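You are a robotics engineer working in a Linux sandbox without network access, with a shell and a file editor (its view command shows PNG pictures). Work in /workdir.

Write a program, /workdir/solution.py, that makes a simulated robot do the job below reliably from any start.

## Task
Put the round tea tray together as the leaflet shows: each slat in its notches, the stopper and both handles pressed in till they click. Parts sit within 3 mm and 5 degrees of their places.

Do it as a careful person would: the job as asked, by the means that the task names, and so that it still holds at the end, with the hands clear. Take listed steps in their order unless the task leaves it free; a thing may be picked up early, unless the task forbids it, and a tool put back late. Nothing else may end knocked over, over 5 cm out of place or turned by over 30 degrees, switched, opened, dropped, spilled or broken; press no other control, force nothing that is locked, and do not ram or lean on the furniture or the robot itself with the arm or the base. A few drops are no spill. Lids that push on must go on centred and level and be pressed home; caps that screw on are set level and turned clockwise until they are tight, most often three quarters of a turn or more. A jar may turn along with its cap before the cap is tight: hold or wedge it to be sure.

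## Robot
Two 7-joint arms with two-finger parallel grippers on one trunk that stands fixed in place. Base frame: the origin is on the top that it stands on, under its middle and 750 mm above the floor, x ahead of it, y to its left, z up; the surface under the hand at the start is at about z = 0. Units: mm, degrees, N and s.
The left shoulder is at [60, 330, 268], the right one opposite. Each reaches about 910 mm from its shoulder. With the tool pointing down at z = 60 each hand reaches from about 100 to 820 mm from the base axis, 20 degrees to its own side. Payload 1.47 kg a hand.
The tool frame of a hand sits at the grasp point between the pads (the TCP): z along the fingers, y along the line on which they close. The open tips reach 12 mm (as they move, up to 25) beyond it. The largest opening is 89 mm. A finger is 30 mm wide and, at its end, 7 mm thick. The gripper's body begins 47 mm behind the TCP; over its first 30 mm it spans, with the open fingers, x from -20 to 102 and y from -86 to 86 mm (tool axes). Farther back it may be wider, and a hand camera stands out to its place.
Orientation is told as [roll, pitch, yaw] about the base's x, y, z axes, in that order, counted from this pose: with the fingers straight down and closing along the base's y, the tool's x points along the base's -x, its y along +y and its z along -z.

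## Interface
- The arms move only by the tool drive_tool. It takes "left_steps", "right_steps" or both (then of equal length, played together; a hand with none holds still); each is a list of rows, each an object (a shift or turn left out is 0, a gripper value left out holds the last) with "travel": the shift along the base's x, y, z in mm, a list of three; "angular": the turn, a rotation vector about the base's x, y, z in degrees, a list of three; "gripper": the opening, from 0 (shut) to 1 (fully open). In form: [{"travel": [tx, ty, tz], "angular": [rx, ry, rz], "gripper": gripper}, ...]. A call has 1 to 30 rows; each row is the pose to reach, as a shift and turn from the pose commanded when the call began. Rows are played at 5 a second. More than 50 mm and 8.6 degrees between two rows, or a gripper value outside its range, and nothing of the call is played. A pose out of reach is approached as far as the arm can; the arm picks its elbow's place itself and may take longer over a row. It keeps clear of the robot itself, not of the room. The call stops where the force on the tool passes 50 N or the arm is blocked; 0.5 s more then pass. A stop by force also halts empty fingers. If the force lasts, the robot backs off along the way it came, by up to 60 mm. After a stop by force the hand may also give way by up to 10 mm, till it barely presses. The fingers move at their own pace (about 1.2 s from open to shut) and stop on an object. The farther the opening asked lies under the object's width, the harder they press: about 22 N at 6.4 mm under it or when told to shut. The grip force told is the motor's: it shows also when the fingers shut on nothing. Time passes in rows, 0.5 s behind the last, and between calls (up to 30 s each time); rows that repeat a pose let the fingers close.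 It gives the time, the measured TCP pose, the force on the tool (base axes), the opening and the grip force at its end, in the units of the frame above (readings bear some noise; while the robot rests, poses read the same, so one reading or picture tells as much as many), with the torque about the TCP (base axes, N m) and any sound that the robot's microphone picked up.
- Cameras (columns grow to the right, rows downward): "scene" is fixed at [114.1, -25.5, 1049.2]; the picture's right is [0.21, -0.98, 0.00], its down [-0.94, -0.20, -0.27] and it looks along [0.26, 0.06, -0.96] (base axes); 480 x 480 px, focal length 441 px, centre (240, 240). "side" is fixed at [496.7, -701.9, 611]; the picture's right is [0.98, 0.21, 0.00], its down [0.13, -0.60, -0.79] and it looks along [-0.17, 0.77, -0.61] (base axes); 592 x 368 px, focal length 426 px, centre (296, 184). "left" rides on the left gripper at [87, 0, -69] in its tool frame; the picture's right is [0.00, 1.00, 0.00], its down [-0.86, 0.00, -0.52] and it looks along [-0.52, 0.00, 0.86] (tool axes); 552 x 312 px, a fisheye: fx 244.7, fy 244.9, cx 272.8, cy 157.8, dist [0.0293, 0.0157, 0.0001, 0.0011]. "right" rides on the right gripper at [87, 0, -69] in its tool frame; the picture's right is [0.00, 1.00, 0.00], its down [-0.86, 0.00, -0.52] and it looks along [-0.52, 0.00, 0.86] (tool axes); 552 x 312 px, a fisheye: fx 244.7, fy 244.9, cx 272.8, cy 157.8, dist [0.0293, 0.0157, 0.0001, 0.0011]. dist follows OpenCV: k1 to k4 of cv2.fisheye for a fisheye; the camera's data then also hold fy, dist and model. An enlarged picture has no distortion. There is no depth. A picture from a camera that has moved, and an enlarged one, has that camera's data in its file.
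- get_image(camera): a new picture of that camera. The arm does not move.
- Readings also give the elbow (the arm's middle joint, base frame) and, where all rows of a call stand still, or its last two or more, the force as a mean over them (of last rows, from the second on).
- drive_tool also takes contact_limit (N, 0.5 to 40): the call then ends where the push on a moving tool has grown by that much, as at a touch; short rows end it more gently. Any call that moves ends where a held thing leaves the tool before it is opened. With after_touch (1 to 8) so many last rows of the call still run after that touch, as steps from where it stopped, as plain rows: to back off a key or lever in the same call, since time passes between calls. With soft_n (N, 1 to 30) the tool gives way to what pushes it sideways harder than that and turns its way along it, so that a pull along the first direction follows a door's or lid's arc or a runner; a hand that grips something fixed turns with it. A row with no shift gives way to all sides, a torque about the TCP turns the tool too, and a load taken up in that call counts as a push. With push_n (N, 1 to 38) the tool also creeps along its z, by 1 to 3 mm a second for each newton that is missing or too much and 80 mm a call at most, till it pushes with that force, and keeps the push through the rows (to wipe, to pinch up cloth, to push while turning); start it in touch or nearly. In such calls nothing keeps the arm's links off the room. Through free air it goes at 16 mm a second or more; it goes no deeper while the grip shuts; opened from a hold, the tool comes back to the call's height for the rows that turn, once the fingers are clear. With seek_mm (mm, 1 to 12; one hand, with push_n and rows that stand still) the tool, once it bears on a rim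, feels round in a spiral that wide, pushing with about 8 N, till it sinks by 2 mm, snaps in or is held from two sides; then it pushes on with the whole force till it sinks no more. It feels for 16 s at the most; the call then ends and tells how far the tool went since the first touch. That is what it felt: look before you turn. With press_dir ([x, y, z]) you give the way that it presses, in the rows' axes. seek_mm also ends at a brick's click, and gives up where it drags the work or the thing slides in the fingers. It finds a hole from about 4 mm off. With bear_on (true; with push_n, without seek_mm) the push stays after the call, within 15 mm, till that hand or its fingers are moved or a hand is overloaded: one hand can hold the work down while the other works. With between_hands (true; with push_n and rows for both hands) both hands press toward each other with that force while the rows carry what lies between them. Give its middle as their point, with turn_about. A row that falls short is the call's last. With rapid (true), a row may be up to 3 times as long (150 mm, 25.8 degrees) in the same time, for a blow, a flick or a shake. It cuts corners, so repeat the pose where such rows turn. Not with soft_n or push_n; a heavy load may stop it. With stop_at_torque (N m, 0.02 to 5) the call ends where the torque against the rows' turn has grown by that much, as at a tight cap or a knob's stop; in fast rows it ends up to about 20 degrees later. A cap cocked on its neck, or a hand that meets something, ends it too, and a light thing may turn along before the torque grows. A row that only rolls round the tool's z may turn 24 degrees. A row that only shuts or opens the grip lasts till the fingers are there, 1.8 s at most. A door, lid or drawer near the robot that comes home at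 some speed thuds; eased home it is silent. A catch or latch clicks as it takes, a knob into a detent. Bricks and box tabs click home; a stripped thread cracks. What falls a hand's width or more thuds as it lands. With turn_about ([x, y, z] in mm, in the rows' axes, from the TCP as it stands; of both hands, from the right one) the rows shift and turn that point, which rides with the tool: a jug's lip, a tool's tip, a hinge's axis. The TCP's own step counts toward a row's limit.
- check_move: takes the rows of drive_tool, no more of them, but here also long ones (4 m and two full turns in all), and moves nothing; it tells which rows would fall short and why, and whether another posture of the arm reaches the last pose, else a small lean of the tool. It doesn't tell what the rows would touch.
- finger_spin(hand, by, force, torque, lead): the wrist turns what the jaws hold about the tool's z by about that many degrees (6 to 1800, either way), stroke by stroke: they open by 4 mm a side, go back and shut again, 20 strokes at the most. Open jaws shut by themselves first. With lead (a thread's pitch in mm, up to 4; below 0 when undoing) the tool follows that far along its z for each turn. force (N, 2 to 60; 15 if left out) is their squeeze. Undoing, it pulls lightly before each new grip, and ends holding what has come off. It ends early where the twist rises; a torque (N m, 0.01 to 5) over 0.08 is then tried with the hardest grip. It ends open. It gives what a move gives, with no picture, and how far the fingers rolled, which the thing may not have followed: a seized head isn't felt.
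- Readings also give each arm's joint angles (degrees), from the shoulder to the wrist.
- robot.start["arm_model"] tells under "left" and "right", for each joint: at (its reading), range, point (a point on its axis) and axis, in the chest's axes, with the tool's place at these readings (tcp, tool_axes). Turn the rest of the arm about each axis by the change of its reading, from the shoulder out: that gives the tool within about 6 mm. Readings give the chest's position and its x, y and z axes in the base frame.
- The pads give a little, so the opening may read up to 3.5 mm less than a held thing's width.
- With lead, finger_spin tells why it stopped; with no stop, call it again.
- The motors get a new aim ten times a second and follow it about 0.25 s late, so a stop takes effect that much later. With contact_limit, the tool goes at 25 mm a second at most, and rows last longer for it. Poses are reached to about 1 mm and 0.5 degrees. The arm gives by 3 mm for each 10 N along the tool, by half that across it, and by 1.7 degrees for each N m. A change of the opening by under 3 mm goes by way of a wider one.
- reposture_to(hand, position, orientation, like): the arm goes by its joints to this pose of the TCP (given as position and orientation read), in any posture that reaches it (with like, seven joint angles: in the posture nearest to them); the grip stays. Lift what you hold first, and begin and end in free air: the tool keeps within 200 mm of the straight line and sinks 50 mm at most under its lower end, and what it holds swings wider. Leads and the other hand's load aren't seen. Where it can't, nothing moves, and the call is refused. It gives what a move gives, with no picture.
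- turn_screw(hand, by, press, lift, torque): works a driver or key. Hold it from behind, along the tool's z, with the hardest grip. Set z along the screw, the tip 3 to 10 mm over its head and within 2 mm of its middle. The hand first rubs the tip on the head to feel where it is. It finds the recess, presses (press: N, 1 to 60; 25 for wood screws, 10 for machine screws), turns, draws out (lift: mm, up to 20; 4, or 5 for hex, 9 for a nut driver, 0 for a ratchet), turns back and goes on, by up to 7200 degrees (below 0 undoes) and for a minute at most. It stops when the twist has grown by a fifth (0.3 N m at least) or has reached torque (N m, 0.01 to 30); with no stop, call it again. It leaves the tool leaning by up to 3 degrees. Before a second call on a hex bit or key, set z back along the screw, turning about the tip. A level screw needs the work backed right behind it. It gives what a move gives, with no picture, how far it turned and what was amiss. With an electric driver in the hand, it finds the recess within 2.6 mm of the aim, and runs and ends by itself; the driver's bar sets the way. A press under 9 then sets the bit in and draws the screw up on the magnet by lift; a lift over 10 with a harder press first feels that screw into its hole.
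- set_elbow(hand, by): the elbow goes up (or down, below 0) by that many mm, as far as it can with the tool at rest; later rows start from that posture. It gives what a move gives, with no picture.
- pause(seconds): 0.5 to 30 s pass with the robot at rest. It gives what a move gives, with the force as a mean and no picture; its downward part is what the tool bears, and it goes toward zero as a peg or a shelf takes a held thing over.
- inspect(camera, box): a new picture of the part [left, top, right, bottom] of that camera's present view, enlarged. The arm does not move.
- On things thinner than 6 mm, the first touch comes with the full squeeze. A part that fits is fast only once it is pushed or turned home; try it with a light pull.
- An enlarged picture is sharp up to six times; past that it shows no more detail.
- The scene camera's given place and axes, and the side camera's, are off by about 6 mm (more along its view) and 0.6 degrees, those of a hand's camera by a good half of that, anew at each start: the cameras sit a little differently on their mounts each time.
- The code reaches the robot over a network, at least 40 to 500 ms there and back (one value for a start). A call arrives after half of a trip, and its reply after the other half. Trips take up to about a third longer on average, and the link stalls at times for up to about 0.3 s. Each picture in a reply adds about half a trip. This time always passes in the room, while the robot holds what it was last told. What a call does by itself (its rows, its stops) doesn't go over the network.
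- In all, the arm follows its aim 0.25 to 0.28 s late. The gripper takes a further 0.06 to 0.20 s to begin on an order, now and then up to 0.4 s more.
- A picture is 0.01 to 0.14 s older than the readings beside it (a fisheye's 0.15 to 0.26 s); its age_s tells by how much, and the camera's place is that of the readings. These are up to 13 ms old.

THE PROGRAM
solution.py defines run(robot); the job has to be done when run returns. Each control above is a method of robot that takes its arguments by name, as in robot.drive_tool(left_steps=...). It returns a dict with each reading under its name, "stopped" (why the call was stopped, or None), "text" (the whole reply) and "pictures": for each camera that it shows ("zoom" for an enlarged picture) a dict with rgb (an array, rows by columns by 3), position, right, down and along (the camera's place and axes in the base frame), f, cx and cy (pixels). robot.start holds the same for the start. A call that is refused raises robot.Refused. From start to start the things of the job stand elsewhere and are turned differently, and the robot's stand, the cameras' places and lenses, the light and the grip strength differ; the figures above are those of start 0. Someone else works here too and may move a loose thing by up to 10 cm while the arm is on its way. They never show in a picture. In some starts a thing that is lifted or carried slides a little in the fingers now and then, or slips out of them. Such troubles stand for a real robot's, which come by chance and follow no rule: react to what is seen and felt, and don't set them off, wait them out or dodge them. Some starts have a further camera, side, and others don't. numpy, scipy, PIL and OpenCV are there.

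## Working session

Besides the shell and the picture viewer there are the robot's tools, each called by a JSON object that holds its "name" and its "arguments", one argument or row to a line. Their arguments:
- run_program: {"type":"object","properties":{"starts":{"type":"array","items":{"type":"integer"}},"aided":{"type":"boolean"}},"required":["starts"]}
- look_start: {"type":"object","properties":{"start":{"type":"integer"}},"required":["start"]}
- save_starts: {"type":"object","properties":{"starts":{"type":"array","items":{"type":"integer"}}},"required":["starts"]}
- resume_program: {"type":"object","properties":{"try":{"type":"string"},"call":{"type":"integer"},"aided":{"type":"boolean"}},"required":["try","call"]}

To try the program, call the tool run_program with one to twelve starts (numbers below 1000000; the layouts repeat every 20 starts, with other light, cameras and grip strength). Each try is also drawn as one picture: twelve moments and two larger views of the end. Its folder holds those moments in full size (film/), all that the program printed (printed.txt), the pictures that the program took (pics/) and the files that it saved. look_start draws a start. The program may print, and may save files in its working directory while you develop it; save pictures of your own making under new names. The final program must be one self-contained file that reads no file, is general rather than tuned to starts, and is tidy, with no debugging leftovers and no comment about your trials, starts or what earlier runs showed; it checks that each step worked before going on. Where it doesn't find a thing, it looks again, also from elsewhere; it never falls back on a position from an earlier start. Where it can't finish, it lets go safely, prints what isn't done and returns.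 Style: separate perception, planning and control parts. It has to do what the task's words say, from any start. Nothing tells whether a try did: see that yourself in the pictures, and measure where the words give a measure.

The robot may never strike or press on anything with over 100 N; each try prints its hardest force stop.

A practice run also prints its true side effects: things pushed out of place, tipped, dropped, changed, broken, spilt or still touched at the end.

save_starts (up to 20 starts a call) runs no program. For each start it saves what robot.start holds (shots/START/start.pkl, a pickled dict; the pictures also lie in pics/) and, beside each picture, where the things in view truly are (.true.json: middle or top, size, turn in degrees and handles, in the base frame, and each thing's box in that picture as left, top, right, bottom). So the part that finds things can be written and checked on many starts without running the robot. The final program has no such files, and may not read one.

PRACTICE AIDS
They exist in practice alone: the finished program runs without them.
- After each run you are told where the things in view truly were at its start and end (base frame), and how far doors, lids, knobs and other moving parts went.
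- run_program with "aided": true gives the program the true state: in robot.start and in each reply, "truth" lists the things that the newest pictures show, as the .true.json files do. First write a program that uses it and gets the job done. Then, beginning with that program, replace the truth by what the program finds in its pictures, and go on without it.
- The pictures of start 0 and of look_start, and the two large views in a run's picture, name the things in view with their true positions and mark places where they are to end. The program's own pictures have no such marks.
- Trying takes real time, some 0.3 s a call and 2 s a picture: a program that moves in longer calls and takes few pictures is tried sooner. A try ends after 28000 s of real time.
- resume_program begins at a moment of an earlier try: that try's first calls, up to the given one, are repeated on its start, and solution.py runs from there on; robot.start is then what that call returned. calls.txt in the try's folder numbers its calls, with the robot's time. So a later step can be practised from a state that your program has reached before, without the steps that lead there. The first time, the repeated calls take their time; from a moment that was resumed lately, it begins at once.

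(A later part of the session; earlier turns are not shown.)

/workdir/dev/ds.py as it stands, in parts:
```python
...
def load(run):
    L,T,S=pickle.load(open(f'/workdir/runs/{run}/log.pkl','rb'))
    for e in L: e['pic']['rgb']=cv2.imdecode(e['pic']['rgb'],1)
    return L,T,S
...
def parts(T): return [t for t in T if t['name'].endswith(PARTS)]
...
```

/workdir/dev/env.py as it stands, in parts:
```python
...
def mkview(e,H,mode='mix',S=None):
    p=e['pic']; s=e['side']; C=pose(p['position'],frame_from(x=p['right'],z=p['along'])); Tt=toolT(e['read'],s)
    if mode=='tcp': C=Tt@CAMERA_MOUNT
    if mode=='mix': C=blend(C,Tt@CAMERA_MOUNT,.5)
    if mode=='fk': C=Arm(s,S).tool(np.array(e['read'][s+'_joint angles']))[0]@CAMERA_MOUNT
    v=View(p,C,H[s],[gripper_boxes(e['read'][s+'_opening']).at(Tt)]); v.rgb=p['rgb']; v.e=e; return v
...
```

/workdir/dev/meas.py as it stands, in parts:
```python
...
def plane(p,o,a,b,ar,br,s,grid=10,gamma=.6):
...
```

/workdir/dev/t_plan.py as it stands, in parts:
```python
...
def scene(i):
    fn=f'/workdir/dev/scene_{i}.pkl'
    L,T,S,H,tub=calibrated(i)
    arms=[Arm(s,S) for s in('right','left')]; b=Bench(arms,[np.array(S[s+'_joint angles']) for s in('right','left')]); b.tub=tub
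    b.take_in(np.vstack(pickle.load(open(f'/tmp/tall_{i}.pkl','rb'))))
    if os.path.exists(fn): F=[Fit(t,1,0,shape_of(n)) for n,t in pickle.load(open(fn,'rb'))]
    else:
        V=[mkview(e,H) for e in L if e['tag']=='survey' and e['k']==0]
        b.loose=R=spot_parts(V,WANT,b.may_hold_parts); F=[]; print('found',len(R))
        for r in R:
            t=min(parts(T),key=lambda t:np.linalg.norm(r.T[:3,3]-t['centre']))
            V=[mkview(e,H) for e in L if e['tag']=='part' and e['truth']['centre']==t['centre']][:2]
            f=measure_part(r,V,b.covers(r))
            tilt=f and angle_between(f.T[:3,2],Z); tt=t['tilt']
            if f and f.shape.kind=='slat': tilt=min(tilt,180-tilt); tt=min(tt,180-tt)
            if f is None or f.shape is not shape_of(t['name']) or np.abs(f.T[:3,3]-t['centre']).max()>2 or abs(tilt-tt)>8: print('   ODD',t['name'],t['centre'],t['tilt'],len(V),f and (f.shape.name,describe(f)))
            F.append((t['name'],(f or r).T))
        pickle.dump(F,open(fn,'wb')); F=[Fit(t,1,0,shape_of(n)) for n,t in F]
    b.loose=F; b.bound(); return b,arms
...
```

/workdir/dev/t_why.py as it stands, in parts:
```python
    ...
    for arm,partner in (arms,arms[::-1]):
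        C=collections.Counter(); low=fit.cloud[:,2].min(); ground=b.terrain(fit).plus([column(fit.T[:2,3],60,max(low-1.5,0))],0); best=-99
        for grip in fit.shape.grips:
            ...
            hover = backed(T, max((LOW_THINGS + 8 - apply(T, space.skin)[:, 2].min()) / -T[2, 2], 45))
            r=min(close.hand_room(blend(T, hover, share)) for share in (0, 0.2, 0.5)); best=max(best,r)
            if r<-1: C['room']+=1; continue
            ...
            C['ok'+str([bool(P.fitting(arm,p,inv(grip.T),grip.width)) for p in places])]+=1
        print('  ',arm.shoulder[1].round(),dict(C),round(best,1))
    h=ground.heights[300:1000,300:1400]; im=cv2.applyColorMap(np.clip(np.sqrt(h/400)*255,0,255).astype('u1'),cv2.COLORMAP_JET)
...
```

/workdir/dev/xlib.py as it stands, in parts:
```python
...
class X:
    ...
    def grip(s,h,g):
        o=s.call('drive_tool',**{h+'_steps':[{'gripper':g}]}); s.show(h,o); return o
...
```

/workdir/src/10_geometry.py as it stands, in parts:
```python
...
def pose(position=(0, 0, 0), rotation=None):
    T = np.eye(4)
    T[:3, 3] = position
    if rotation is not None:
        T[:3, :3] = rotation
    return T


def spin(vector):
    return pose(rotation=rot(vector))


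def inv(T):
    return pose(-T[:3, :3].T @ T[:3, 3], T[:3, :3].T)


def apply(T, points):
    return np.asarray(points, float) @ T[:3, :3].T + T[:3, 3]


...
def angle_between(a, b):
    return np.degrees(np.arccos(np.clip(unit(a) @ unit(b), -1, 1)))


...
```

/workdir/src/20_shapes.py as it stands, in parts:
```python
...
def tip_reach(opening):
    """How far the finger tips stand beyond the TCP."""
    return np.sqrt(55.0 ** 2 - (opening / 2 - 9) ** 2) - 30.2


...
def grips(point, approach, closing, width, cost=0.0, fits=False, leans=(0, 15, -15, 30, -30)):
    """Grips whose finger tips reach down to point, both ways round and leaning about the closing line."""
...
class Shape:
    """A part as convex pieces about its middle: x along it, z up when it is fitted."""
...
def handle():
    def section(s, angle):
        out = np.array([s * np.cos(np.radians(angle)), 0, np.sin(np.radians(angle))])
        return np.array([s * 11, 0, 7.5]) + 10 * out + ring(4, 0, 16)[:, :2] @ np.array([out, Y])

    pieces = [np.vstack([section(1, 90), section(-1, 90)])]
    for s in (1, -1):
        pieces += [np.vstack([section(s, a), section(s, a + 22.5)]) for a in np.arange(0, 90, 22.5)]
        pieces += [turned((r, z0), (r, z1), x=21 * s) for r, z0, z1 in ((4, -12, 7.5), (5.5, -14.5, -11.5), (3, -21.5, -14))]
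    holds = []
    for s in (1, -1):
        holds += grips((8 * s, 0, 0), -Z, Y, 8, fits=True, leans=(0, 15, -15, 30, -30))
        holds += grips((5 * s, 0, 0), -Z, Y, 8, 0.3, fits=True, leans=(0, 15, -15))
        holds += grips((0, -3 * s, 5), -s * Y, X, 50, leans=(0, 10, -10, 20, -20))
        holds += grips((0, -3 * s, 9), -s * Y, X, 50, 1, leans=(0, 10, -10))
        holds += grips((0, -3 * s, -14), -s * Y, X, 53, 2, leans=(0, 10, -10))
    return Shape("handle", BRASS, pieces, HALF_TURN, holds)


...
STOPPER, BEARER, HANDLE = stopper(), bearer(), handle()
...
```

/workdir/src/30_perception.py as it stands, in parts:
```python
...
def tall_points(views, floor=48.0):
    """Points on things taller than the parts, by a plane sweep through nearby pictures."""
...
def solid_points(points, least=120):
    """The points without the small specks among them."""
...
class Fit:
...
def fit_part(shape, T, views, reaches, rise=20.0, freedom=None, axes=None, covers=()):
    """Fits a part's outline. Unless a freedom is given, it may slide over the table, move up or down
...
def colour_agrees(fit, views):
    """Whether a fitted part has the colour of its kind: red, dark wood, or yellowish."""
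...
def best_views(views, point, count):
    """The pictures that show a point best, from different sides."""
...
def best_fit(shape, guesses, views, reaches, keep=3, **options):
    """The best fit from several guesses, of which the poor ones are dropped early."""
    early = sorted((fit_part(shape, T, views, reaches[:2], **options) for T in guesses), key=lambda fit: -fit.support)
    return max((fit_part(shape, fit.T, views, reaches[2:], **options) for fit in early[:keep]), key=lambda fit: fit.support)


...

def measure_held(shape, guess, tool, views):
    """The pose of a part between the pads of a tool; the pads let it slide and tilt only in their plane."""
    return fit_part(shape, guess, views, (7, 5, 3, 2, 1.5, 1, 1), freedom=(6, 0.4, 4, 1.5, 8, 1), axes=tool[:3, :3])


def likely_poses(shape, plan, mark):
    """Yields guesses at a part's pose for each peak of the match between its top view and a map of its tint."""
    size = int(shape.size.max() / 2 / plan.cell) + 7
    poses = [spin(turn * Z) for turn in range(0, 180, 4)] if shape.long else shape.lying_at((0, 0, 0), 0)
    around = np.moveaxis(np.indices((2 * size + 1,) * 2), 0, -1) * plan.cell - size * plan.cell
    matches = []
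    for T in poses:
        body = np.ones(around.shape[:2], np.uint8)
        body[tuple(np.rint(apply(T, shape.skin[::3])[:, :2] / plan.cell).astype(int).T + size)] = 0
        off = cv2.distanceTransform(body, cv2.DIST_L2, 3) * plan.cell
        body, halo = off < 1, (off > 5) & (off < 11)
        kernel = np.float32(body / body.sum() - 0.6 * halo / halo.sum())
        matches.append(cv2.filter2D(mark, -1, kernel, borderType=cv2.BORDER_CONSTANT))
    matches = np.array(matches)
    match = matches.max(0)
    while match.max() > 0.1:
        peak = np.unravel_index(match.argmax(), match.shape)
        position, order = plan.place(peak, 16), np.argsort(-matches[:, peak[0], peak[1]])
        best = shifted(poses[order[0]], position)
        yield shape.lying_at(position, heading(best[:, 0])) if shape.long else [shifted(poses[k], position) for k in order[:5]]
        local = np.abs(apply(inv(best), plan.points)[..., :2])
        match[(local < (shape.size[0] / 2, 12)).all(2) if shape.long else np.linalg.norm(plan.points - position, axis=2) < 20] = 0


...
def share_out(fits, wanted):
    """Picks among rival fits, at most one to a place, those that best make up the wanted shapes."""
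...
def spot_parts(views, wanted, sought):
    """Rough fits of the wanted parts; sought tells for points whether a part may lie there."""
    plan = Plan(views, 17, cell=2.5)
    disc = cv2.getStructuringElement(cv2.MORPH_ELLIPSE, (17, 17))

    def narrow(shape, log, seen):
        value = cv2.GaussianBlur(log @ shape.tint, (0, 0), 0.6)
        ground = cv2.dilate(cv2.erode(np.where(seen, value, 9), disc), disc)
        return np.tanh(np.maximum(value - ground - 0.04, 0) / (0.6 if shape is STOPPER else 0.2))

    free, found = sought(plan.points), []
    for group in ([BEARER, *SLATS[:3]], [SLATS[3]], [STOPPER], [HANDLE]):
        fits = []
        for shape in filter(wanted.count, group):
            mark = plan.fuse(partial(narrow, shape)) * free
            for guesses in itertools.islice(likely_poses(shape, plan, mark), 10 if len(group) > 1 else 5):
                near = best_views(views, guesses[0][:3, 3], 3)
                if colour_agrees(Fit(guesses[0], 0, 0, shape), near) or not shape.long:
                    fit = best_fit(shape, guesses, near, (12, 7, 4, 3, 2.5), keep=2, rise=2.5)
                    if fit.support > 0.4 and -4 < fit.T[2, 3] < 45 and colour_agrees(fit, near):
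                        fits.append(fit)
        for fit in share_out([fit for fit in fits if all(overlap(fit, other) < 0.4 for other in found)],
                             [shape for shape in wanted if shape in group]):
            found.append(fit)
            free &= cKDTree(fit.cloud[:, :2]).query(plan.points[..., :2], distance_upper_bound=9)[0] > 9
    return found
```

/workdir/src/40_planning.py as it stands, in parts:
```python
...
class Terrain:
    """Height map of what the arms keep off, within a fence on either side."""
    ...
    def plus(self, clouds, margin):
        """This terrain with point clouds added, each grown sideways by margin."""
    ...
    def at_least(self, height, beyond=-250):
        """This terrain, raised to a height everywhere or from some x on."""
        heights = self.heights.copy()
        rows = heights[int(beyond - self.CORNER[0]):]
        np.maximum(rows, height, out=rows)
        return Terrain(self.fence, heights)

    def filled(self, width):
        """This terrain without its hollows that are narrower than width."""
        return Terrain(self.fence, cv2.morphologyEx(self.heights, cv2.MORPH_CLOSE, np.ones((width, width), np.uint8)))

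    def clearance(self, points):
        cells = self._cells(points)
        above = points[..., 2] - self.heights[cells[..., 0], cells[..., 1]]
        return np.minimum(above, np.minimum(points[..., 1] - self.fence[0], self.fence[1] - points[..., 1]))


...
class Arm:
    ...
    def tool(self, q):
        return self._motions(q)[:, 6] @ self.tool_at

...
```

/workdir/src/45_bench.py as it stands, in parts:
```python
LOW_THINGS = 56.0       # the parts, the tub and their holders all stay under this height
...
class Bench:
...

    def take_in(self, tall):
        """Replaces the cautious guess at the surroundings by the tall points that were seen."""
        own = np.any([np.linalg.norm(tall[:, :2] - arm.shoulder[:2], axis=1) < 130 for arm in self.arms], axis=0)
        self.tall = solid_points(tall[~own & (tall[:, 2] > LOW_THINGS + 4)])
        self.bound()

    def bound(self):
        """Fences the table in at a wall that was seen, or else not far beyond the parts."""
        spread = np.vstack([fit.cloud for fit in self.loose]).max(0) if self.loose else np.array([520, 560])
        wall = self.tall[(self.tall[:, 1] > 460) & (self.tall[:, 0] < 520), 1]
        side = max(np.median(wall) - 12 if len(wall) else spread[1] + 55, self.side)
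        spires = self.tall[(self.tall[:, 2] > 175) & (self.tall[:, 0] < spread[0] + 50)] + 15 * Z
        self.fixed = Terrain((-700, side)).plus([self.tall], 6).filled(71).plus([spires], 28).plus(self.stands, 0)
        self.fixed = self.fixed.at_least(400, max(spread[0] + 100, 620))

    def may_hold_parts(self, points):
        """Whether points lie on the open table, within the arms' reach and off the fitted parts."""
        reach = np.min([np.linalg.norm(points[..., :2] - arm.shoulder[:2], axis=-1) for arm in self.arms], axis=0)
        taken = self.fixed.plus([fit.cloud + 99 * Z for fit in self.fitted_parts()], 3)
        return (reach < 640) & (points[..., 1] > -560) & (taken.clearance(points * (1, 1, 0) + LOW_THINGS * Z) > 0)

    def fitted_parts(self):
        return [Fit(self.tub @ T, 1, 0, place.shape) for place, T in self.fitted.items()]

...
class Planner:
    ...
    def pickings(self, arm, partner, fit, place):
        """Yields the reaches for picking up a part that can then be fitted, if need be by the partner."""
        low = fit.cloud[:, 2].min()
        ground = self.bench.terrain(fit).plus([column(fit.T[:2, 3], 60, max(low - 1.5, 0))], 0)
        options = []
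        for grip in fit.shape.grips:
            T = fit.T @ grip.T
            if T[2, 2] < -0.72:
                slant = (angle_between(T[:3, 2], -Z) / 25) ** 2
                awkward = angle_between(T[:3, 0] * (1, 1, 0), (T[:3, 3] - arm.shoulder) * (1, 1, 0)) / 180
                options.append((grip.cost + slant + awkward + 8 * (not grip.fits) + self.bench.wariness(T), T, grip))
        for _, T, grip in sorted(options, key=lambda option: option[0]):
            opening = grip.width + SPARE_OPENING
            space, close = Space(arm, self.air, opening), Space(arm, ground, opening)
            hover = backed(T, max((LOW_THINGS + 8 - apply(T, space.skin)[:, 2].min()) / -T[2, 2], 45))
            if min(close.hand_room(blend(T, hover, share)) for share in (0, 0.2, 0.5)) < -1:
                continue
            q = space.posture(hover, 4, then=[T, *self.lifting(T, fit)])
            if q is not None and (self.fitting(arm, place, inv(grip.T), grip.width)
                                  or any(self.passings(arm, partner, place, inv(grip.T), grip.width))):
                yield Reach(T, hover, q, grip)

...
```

View /workdir/pics/m.png

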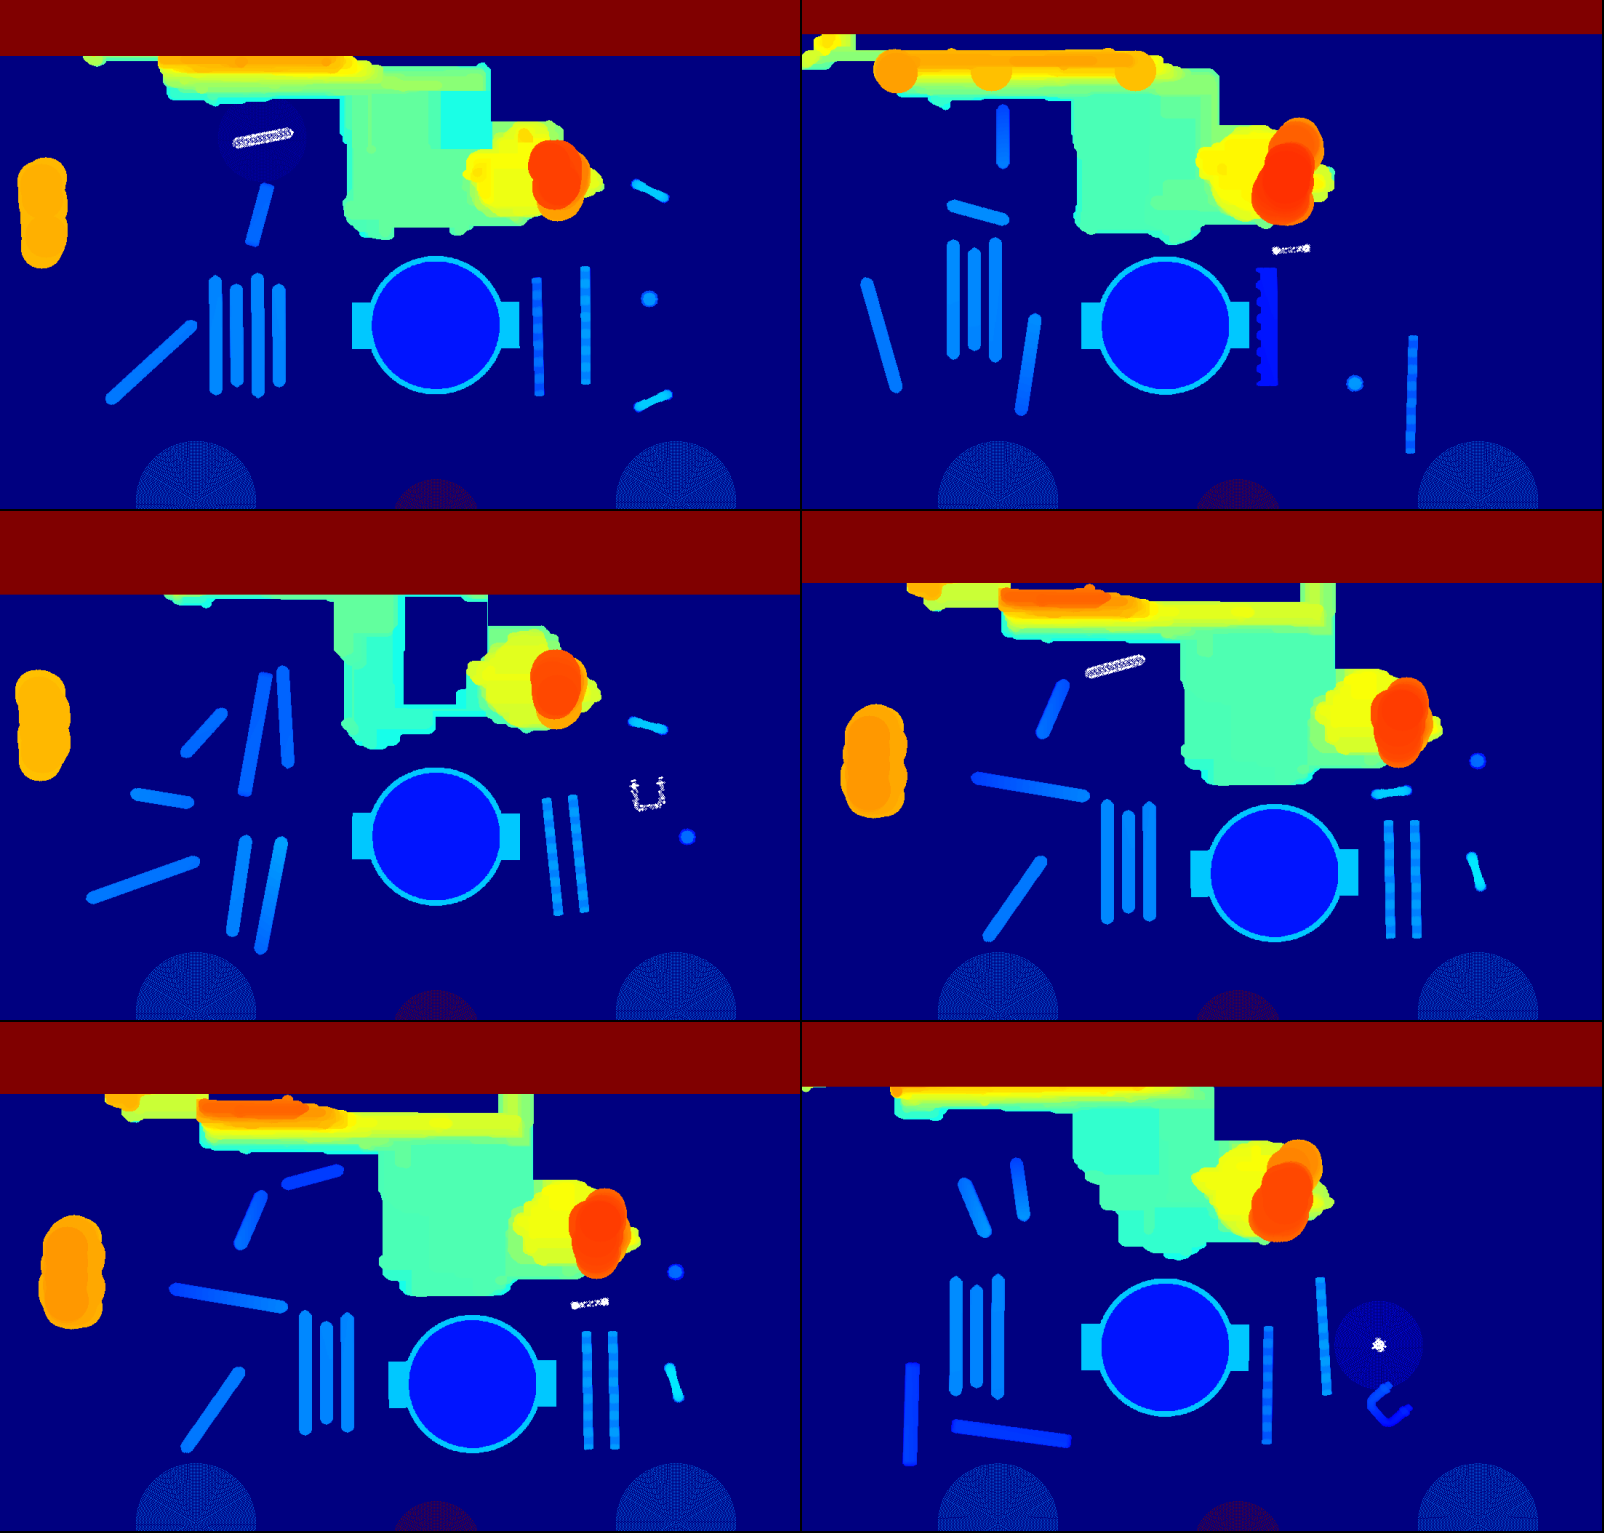

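```bash
cd /workdir; python - <<'E'
p='src/20_shapes.py'; s=open(p).read()
s=s.replace('''    return Shape("handle"''','''    holds += grips((0, 0, -6), -Z, X, 50, 5, fits=True)
    return Shape("handle"''')
open(p,'w').write(s)
p='src/30_perception.py'; s=open(p).read()
old=s[s.index("            for guesses in itertools.islice(likely_poses"):s.index("        for fit in share_out([fit")]
new='''            for count, guesses in enumerate(itertools.islice(likely_poses(shape, plan, mark), 14)):
                near, sure = best_views(views, guesses[0][:3, 3], 3), [fit for fit in fits if fit.support > 0.6]
                if count > 1 and len(group) == 1 and len(share_out(sure, [shape] * 2)) >= wanted.count(shape):
                    break
                if colour_agrees(Fit(guesses[0], 0, 0, shape), near) or not shape.long:
                    fit = best_fit(shape, guesses, near, (12, 7, 4, 3, 2.5), keep=2, rise=2.5)
                    if fit.support > 0.4 and -4 < fit.T[2, 3] < 45 and colour_agrees(fit, near):
                        fits.append(fit)
'''
s=s.replace(old,new)
old=s[s.index("def measure_held("):s.index("def likely_poses(")]
new='''def measure_held(shape, guess, tool, width, views):
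    """The pose of a part between the pads of a tool, which leave it free mainly in their own plane."""
    rock = 6 if width > 40 else 1.2
    return fit_part(shape, guess, views, (7, 5, 3, 2, 1.5, 1, 1), freedom=(6, 0.4, 4, rock, 8, rock), axes=tool[:3, :3])


'''
s=s.replace(old,new)
open(p,'w').write(s)
p='src/45_bench.py'; s=open(p).read()
old=s[s.index("    def take_in(self, tall):"):s.index("    def fitted_parts(self):")]
new='''    def take_in(self, tall):
        """Replaces the cautious guess at the surroundings by the tall points that were seen."""
        known = [arm.shoulder for arm in self.arms] + [self.tub[:3, 3]]
        self.tall = solid_points(tall[cKDTree(np.array(known)[:, :2]).query(tall[:, :2])[0] > 122])
        self.bound()

    def bound(self):
        """Fences the table in at a wall that was seen, or else not far beyond the parts."""
        spread = np.vstack([fit.cloud for fit in self.loose]).max(0) if self.loose else np.array([520, 560])
        tall = self.tall[self.tall[:, 2] > LOW_THINGS]
        wall = tall[(tall[:, 1] > 460) & (tall[:, 0] < 520), 1]
        side = max(np.median(wall) - 12 if len(wall) else spread[1] + 55, self.side)
        spires = tall[(tall[:, 2] > 175) & (tall[:, 0] < 560) & (tall[:, 1] < 460)] + 15 * Z
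        self.fixed = Terrain((-700, side)).plus([tall], 4).filled(71).plus([spires], 25).plus(self.stands, 2)
        self.fixed = self.fixed.at_least(400, max(spread[0] + 110, 660))

    def may_hold_parts(self, points):
        """Whether points lie on the open table, near enough to the tub and off the fitted parts."""
        taken = self.fixed.plus([fit.cloud + 99 * Z for fit in self.fitted_parts()], 3)
        near = np.linalg.norm(points[..., :2] - self.tub[:2, 3], axis=-1) < 560
        return near & (taken.clearance(points * (1, 1, 0) + (LOW_THINGS + 8) * Z) > 0)

'''
s=s.replace(old,new)
s=s.replace("max(low - 1.5, 0))], 0)","max(low - 1.5, 0))], 2)")
old=s[s.index("        for grip in fit.shape.grips:\n            T = fit.T @ grip.T"):s.index("                awkward = angle_between(T[:3, 0] * (1, 1, 0), (T[:3, 3] - arm.shoulder) * (1, 1, 0)) / 180")]
new='''        for grip, roll in itertools.product(fit.shape.grips, (0, 10, -10, 18, -18) if fit.shape is not STOPPER else (0,)):
            pads = pose((tip_reach(grip.width) - 2) * Z)
            T = fit.T @ grip.T @ pads @ spin(roll * X) @ inv(pads)
            if T[2, 2] < -0.72:
                slant = (angle_between(T[:3, 2], -Z) / 25) ** 2 + abs(roll) / 2.5
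'''
s=s.replace(old,new)
open(p,'w').write(s)
E
cd dev; python - <<'E'
s=open('t_plan.py').read()
s=s.replace("    b.take_in(np.vstack(pickle.load(open(f'/tmp/tall_{i}.pkl','rb'))))","""    if not os.path.exists(f'/tmp/tallc_{i}.pkl'):
        V=[mkview(e,H) for e in L if e['tag']=='survey']; pickle.dump([tall_points(V[k:k+3]) for k in range(0,len(V),3)],open(f'/tmp/tallc_{i}.pkl','wb'))
    b.take_in(np.vstack(pickle.load(open(f'/tmp/tallc_{i}.pkl','rb'))))""")
open('t_plan.py','w').write(s)
s=open('t_why.py').read()
s=s.replace("max(low-1.5,0))],0)","max(low-1.5,0))],2)").replace("best=max(best,r)","\n            if r>best: best=r; pts=apply(T,close.skin); w=pts[ground.clearance(pts).argmin()]").replace("round(best,1))","round(best,1),w)")
open('t_why.py','w').write(s)
E
rm scene_6.pkl scene_7.pkl; (timeout 570 python t_plan.py 0 6 18 9 > /tmp/a.txt 2>&1 &  timeout 570 python t_plan.py 7 16 19  > /tmp/b.txt 2>&1; wait); cat /tmp/a.txt /tmp/b.txt; python t_why.py 0,560,239 6,407,-73 16,360,-292 18,536,170
```

```text
0 fence 529 0.0 0.0 0.0 0.6 0.6 2.2 0.6 0.0 0.6>1.1@176 0.6>0.0@147[5s] 0.0 2.2 15s
found 12
6 fence 572 0.6 0.0>0.0@146 1.1 0.0 0.0 0.0 1.1 0.0 0.0 3.6>0.0@197 0.0 5.6 10s
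18 fence 484 0.0 0.6 0.6 0.0 0.0 0.0 0.0 2.2 0.6>1.1@176 0.0 0.6 5.6 10s
found 12
   ODD short pale slat [566.0, 171.0, 7.0] 0 0 None
   ODD red drain stopper [385.0, -256.0, 19.0] 0 0 None
9 fence 483 0.0 2.2 0.6 0.0 0.0 2.2 0.0 0.0 0.6>1.1@176 0.0 0.0 0.0 8s
found 12
7 fence 565 0.0 0.0 0.0 0.0 0.0 2.9>0.6@160[4s] 1.2>0.6@195 0.0 0.6 0.0 0.2>0.3@148 0.0 14s
16 fence 530 0.6 0.0 0.0 0.6>0.0@147[5s] 1.1 1.1 0.6 0.0 0.0 0.0 0.0 0.0>0.3@147 15s
found 12
19 fence 532 0.6 0.0 2.0 0.0 0.0 0.0 0.0 5.3 0.0 0.0 0.2>0.3@150 0.6 11s
0 short pale slat [560.1 239.1   9.8] yaw 101.3 tilt 0.5 s 1.00 l 0
   -330.0 {'room': 30, 'ik': 18, 'line': 2} 8.5 [539.04 252.89   9.58]
   330.0 {'room': 30, 'ok[True, False]': 2, 'ok[True, True]': 6, 'ok[False, False]': 12} 8.5 [539.04 252.89   9.58]
6 handle [406.6 -72.7  22.7] yaw 94.4 tilt 1.1 s 1.00 l 0
   -330.0 {'room': 40, 'ok[True, True]': 1, 'line': 1} 18.0 [ 400.19 -109.81   17.98]
   330.0 {'room': 40, 'ok[True, True]': 2} 18.0 [ 400.19 -109.81   17.98]
16 handle [ 359.6 -291.8   15.6] yaw -84.1 tilt 91.9 s 1.00 l 0
   -330.0 {'room': 22} -2.9 [ 388.39 -322.18   -2.89]
   330.0 {'room': 22} -2.9 [ 388.39 -322.18   -2.89]
18 short pale slat [536.1 169.8   6.9] yaw 105.1 tilt 1.3 s 1.00 l 0
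   -330.0 {'room': 50} -6.2 [576.41 247.76  54.92]
   330.0 {'room': 50} -6.2 [576.41 247.76  54.92]
```

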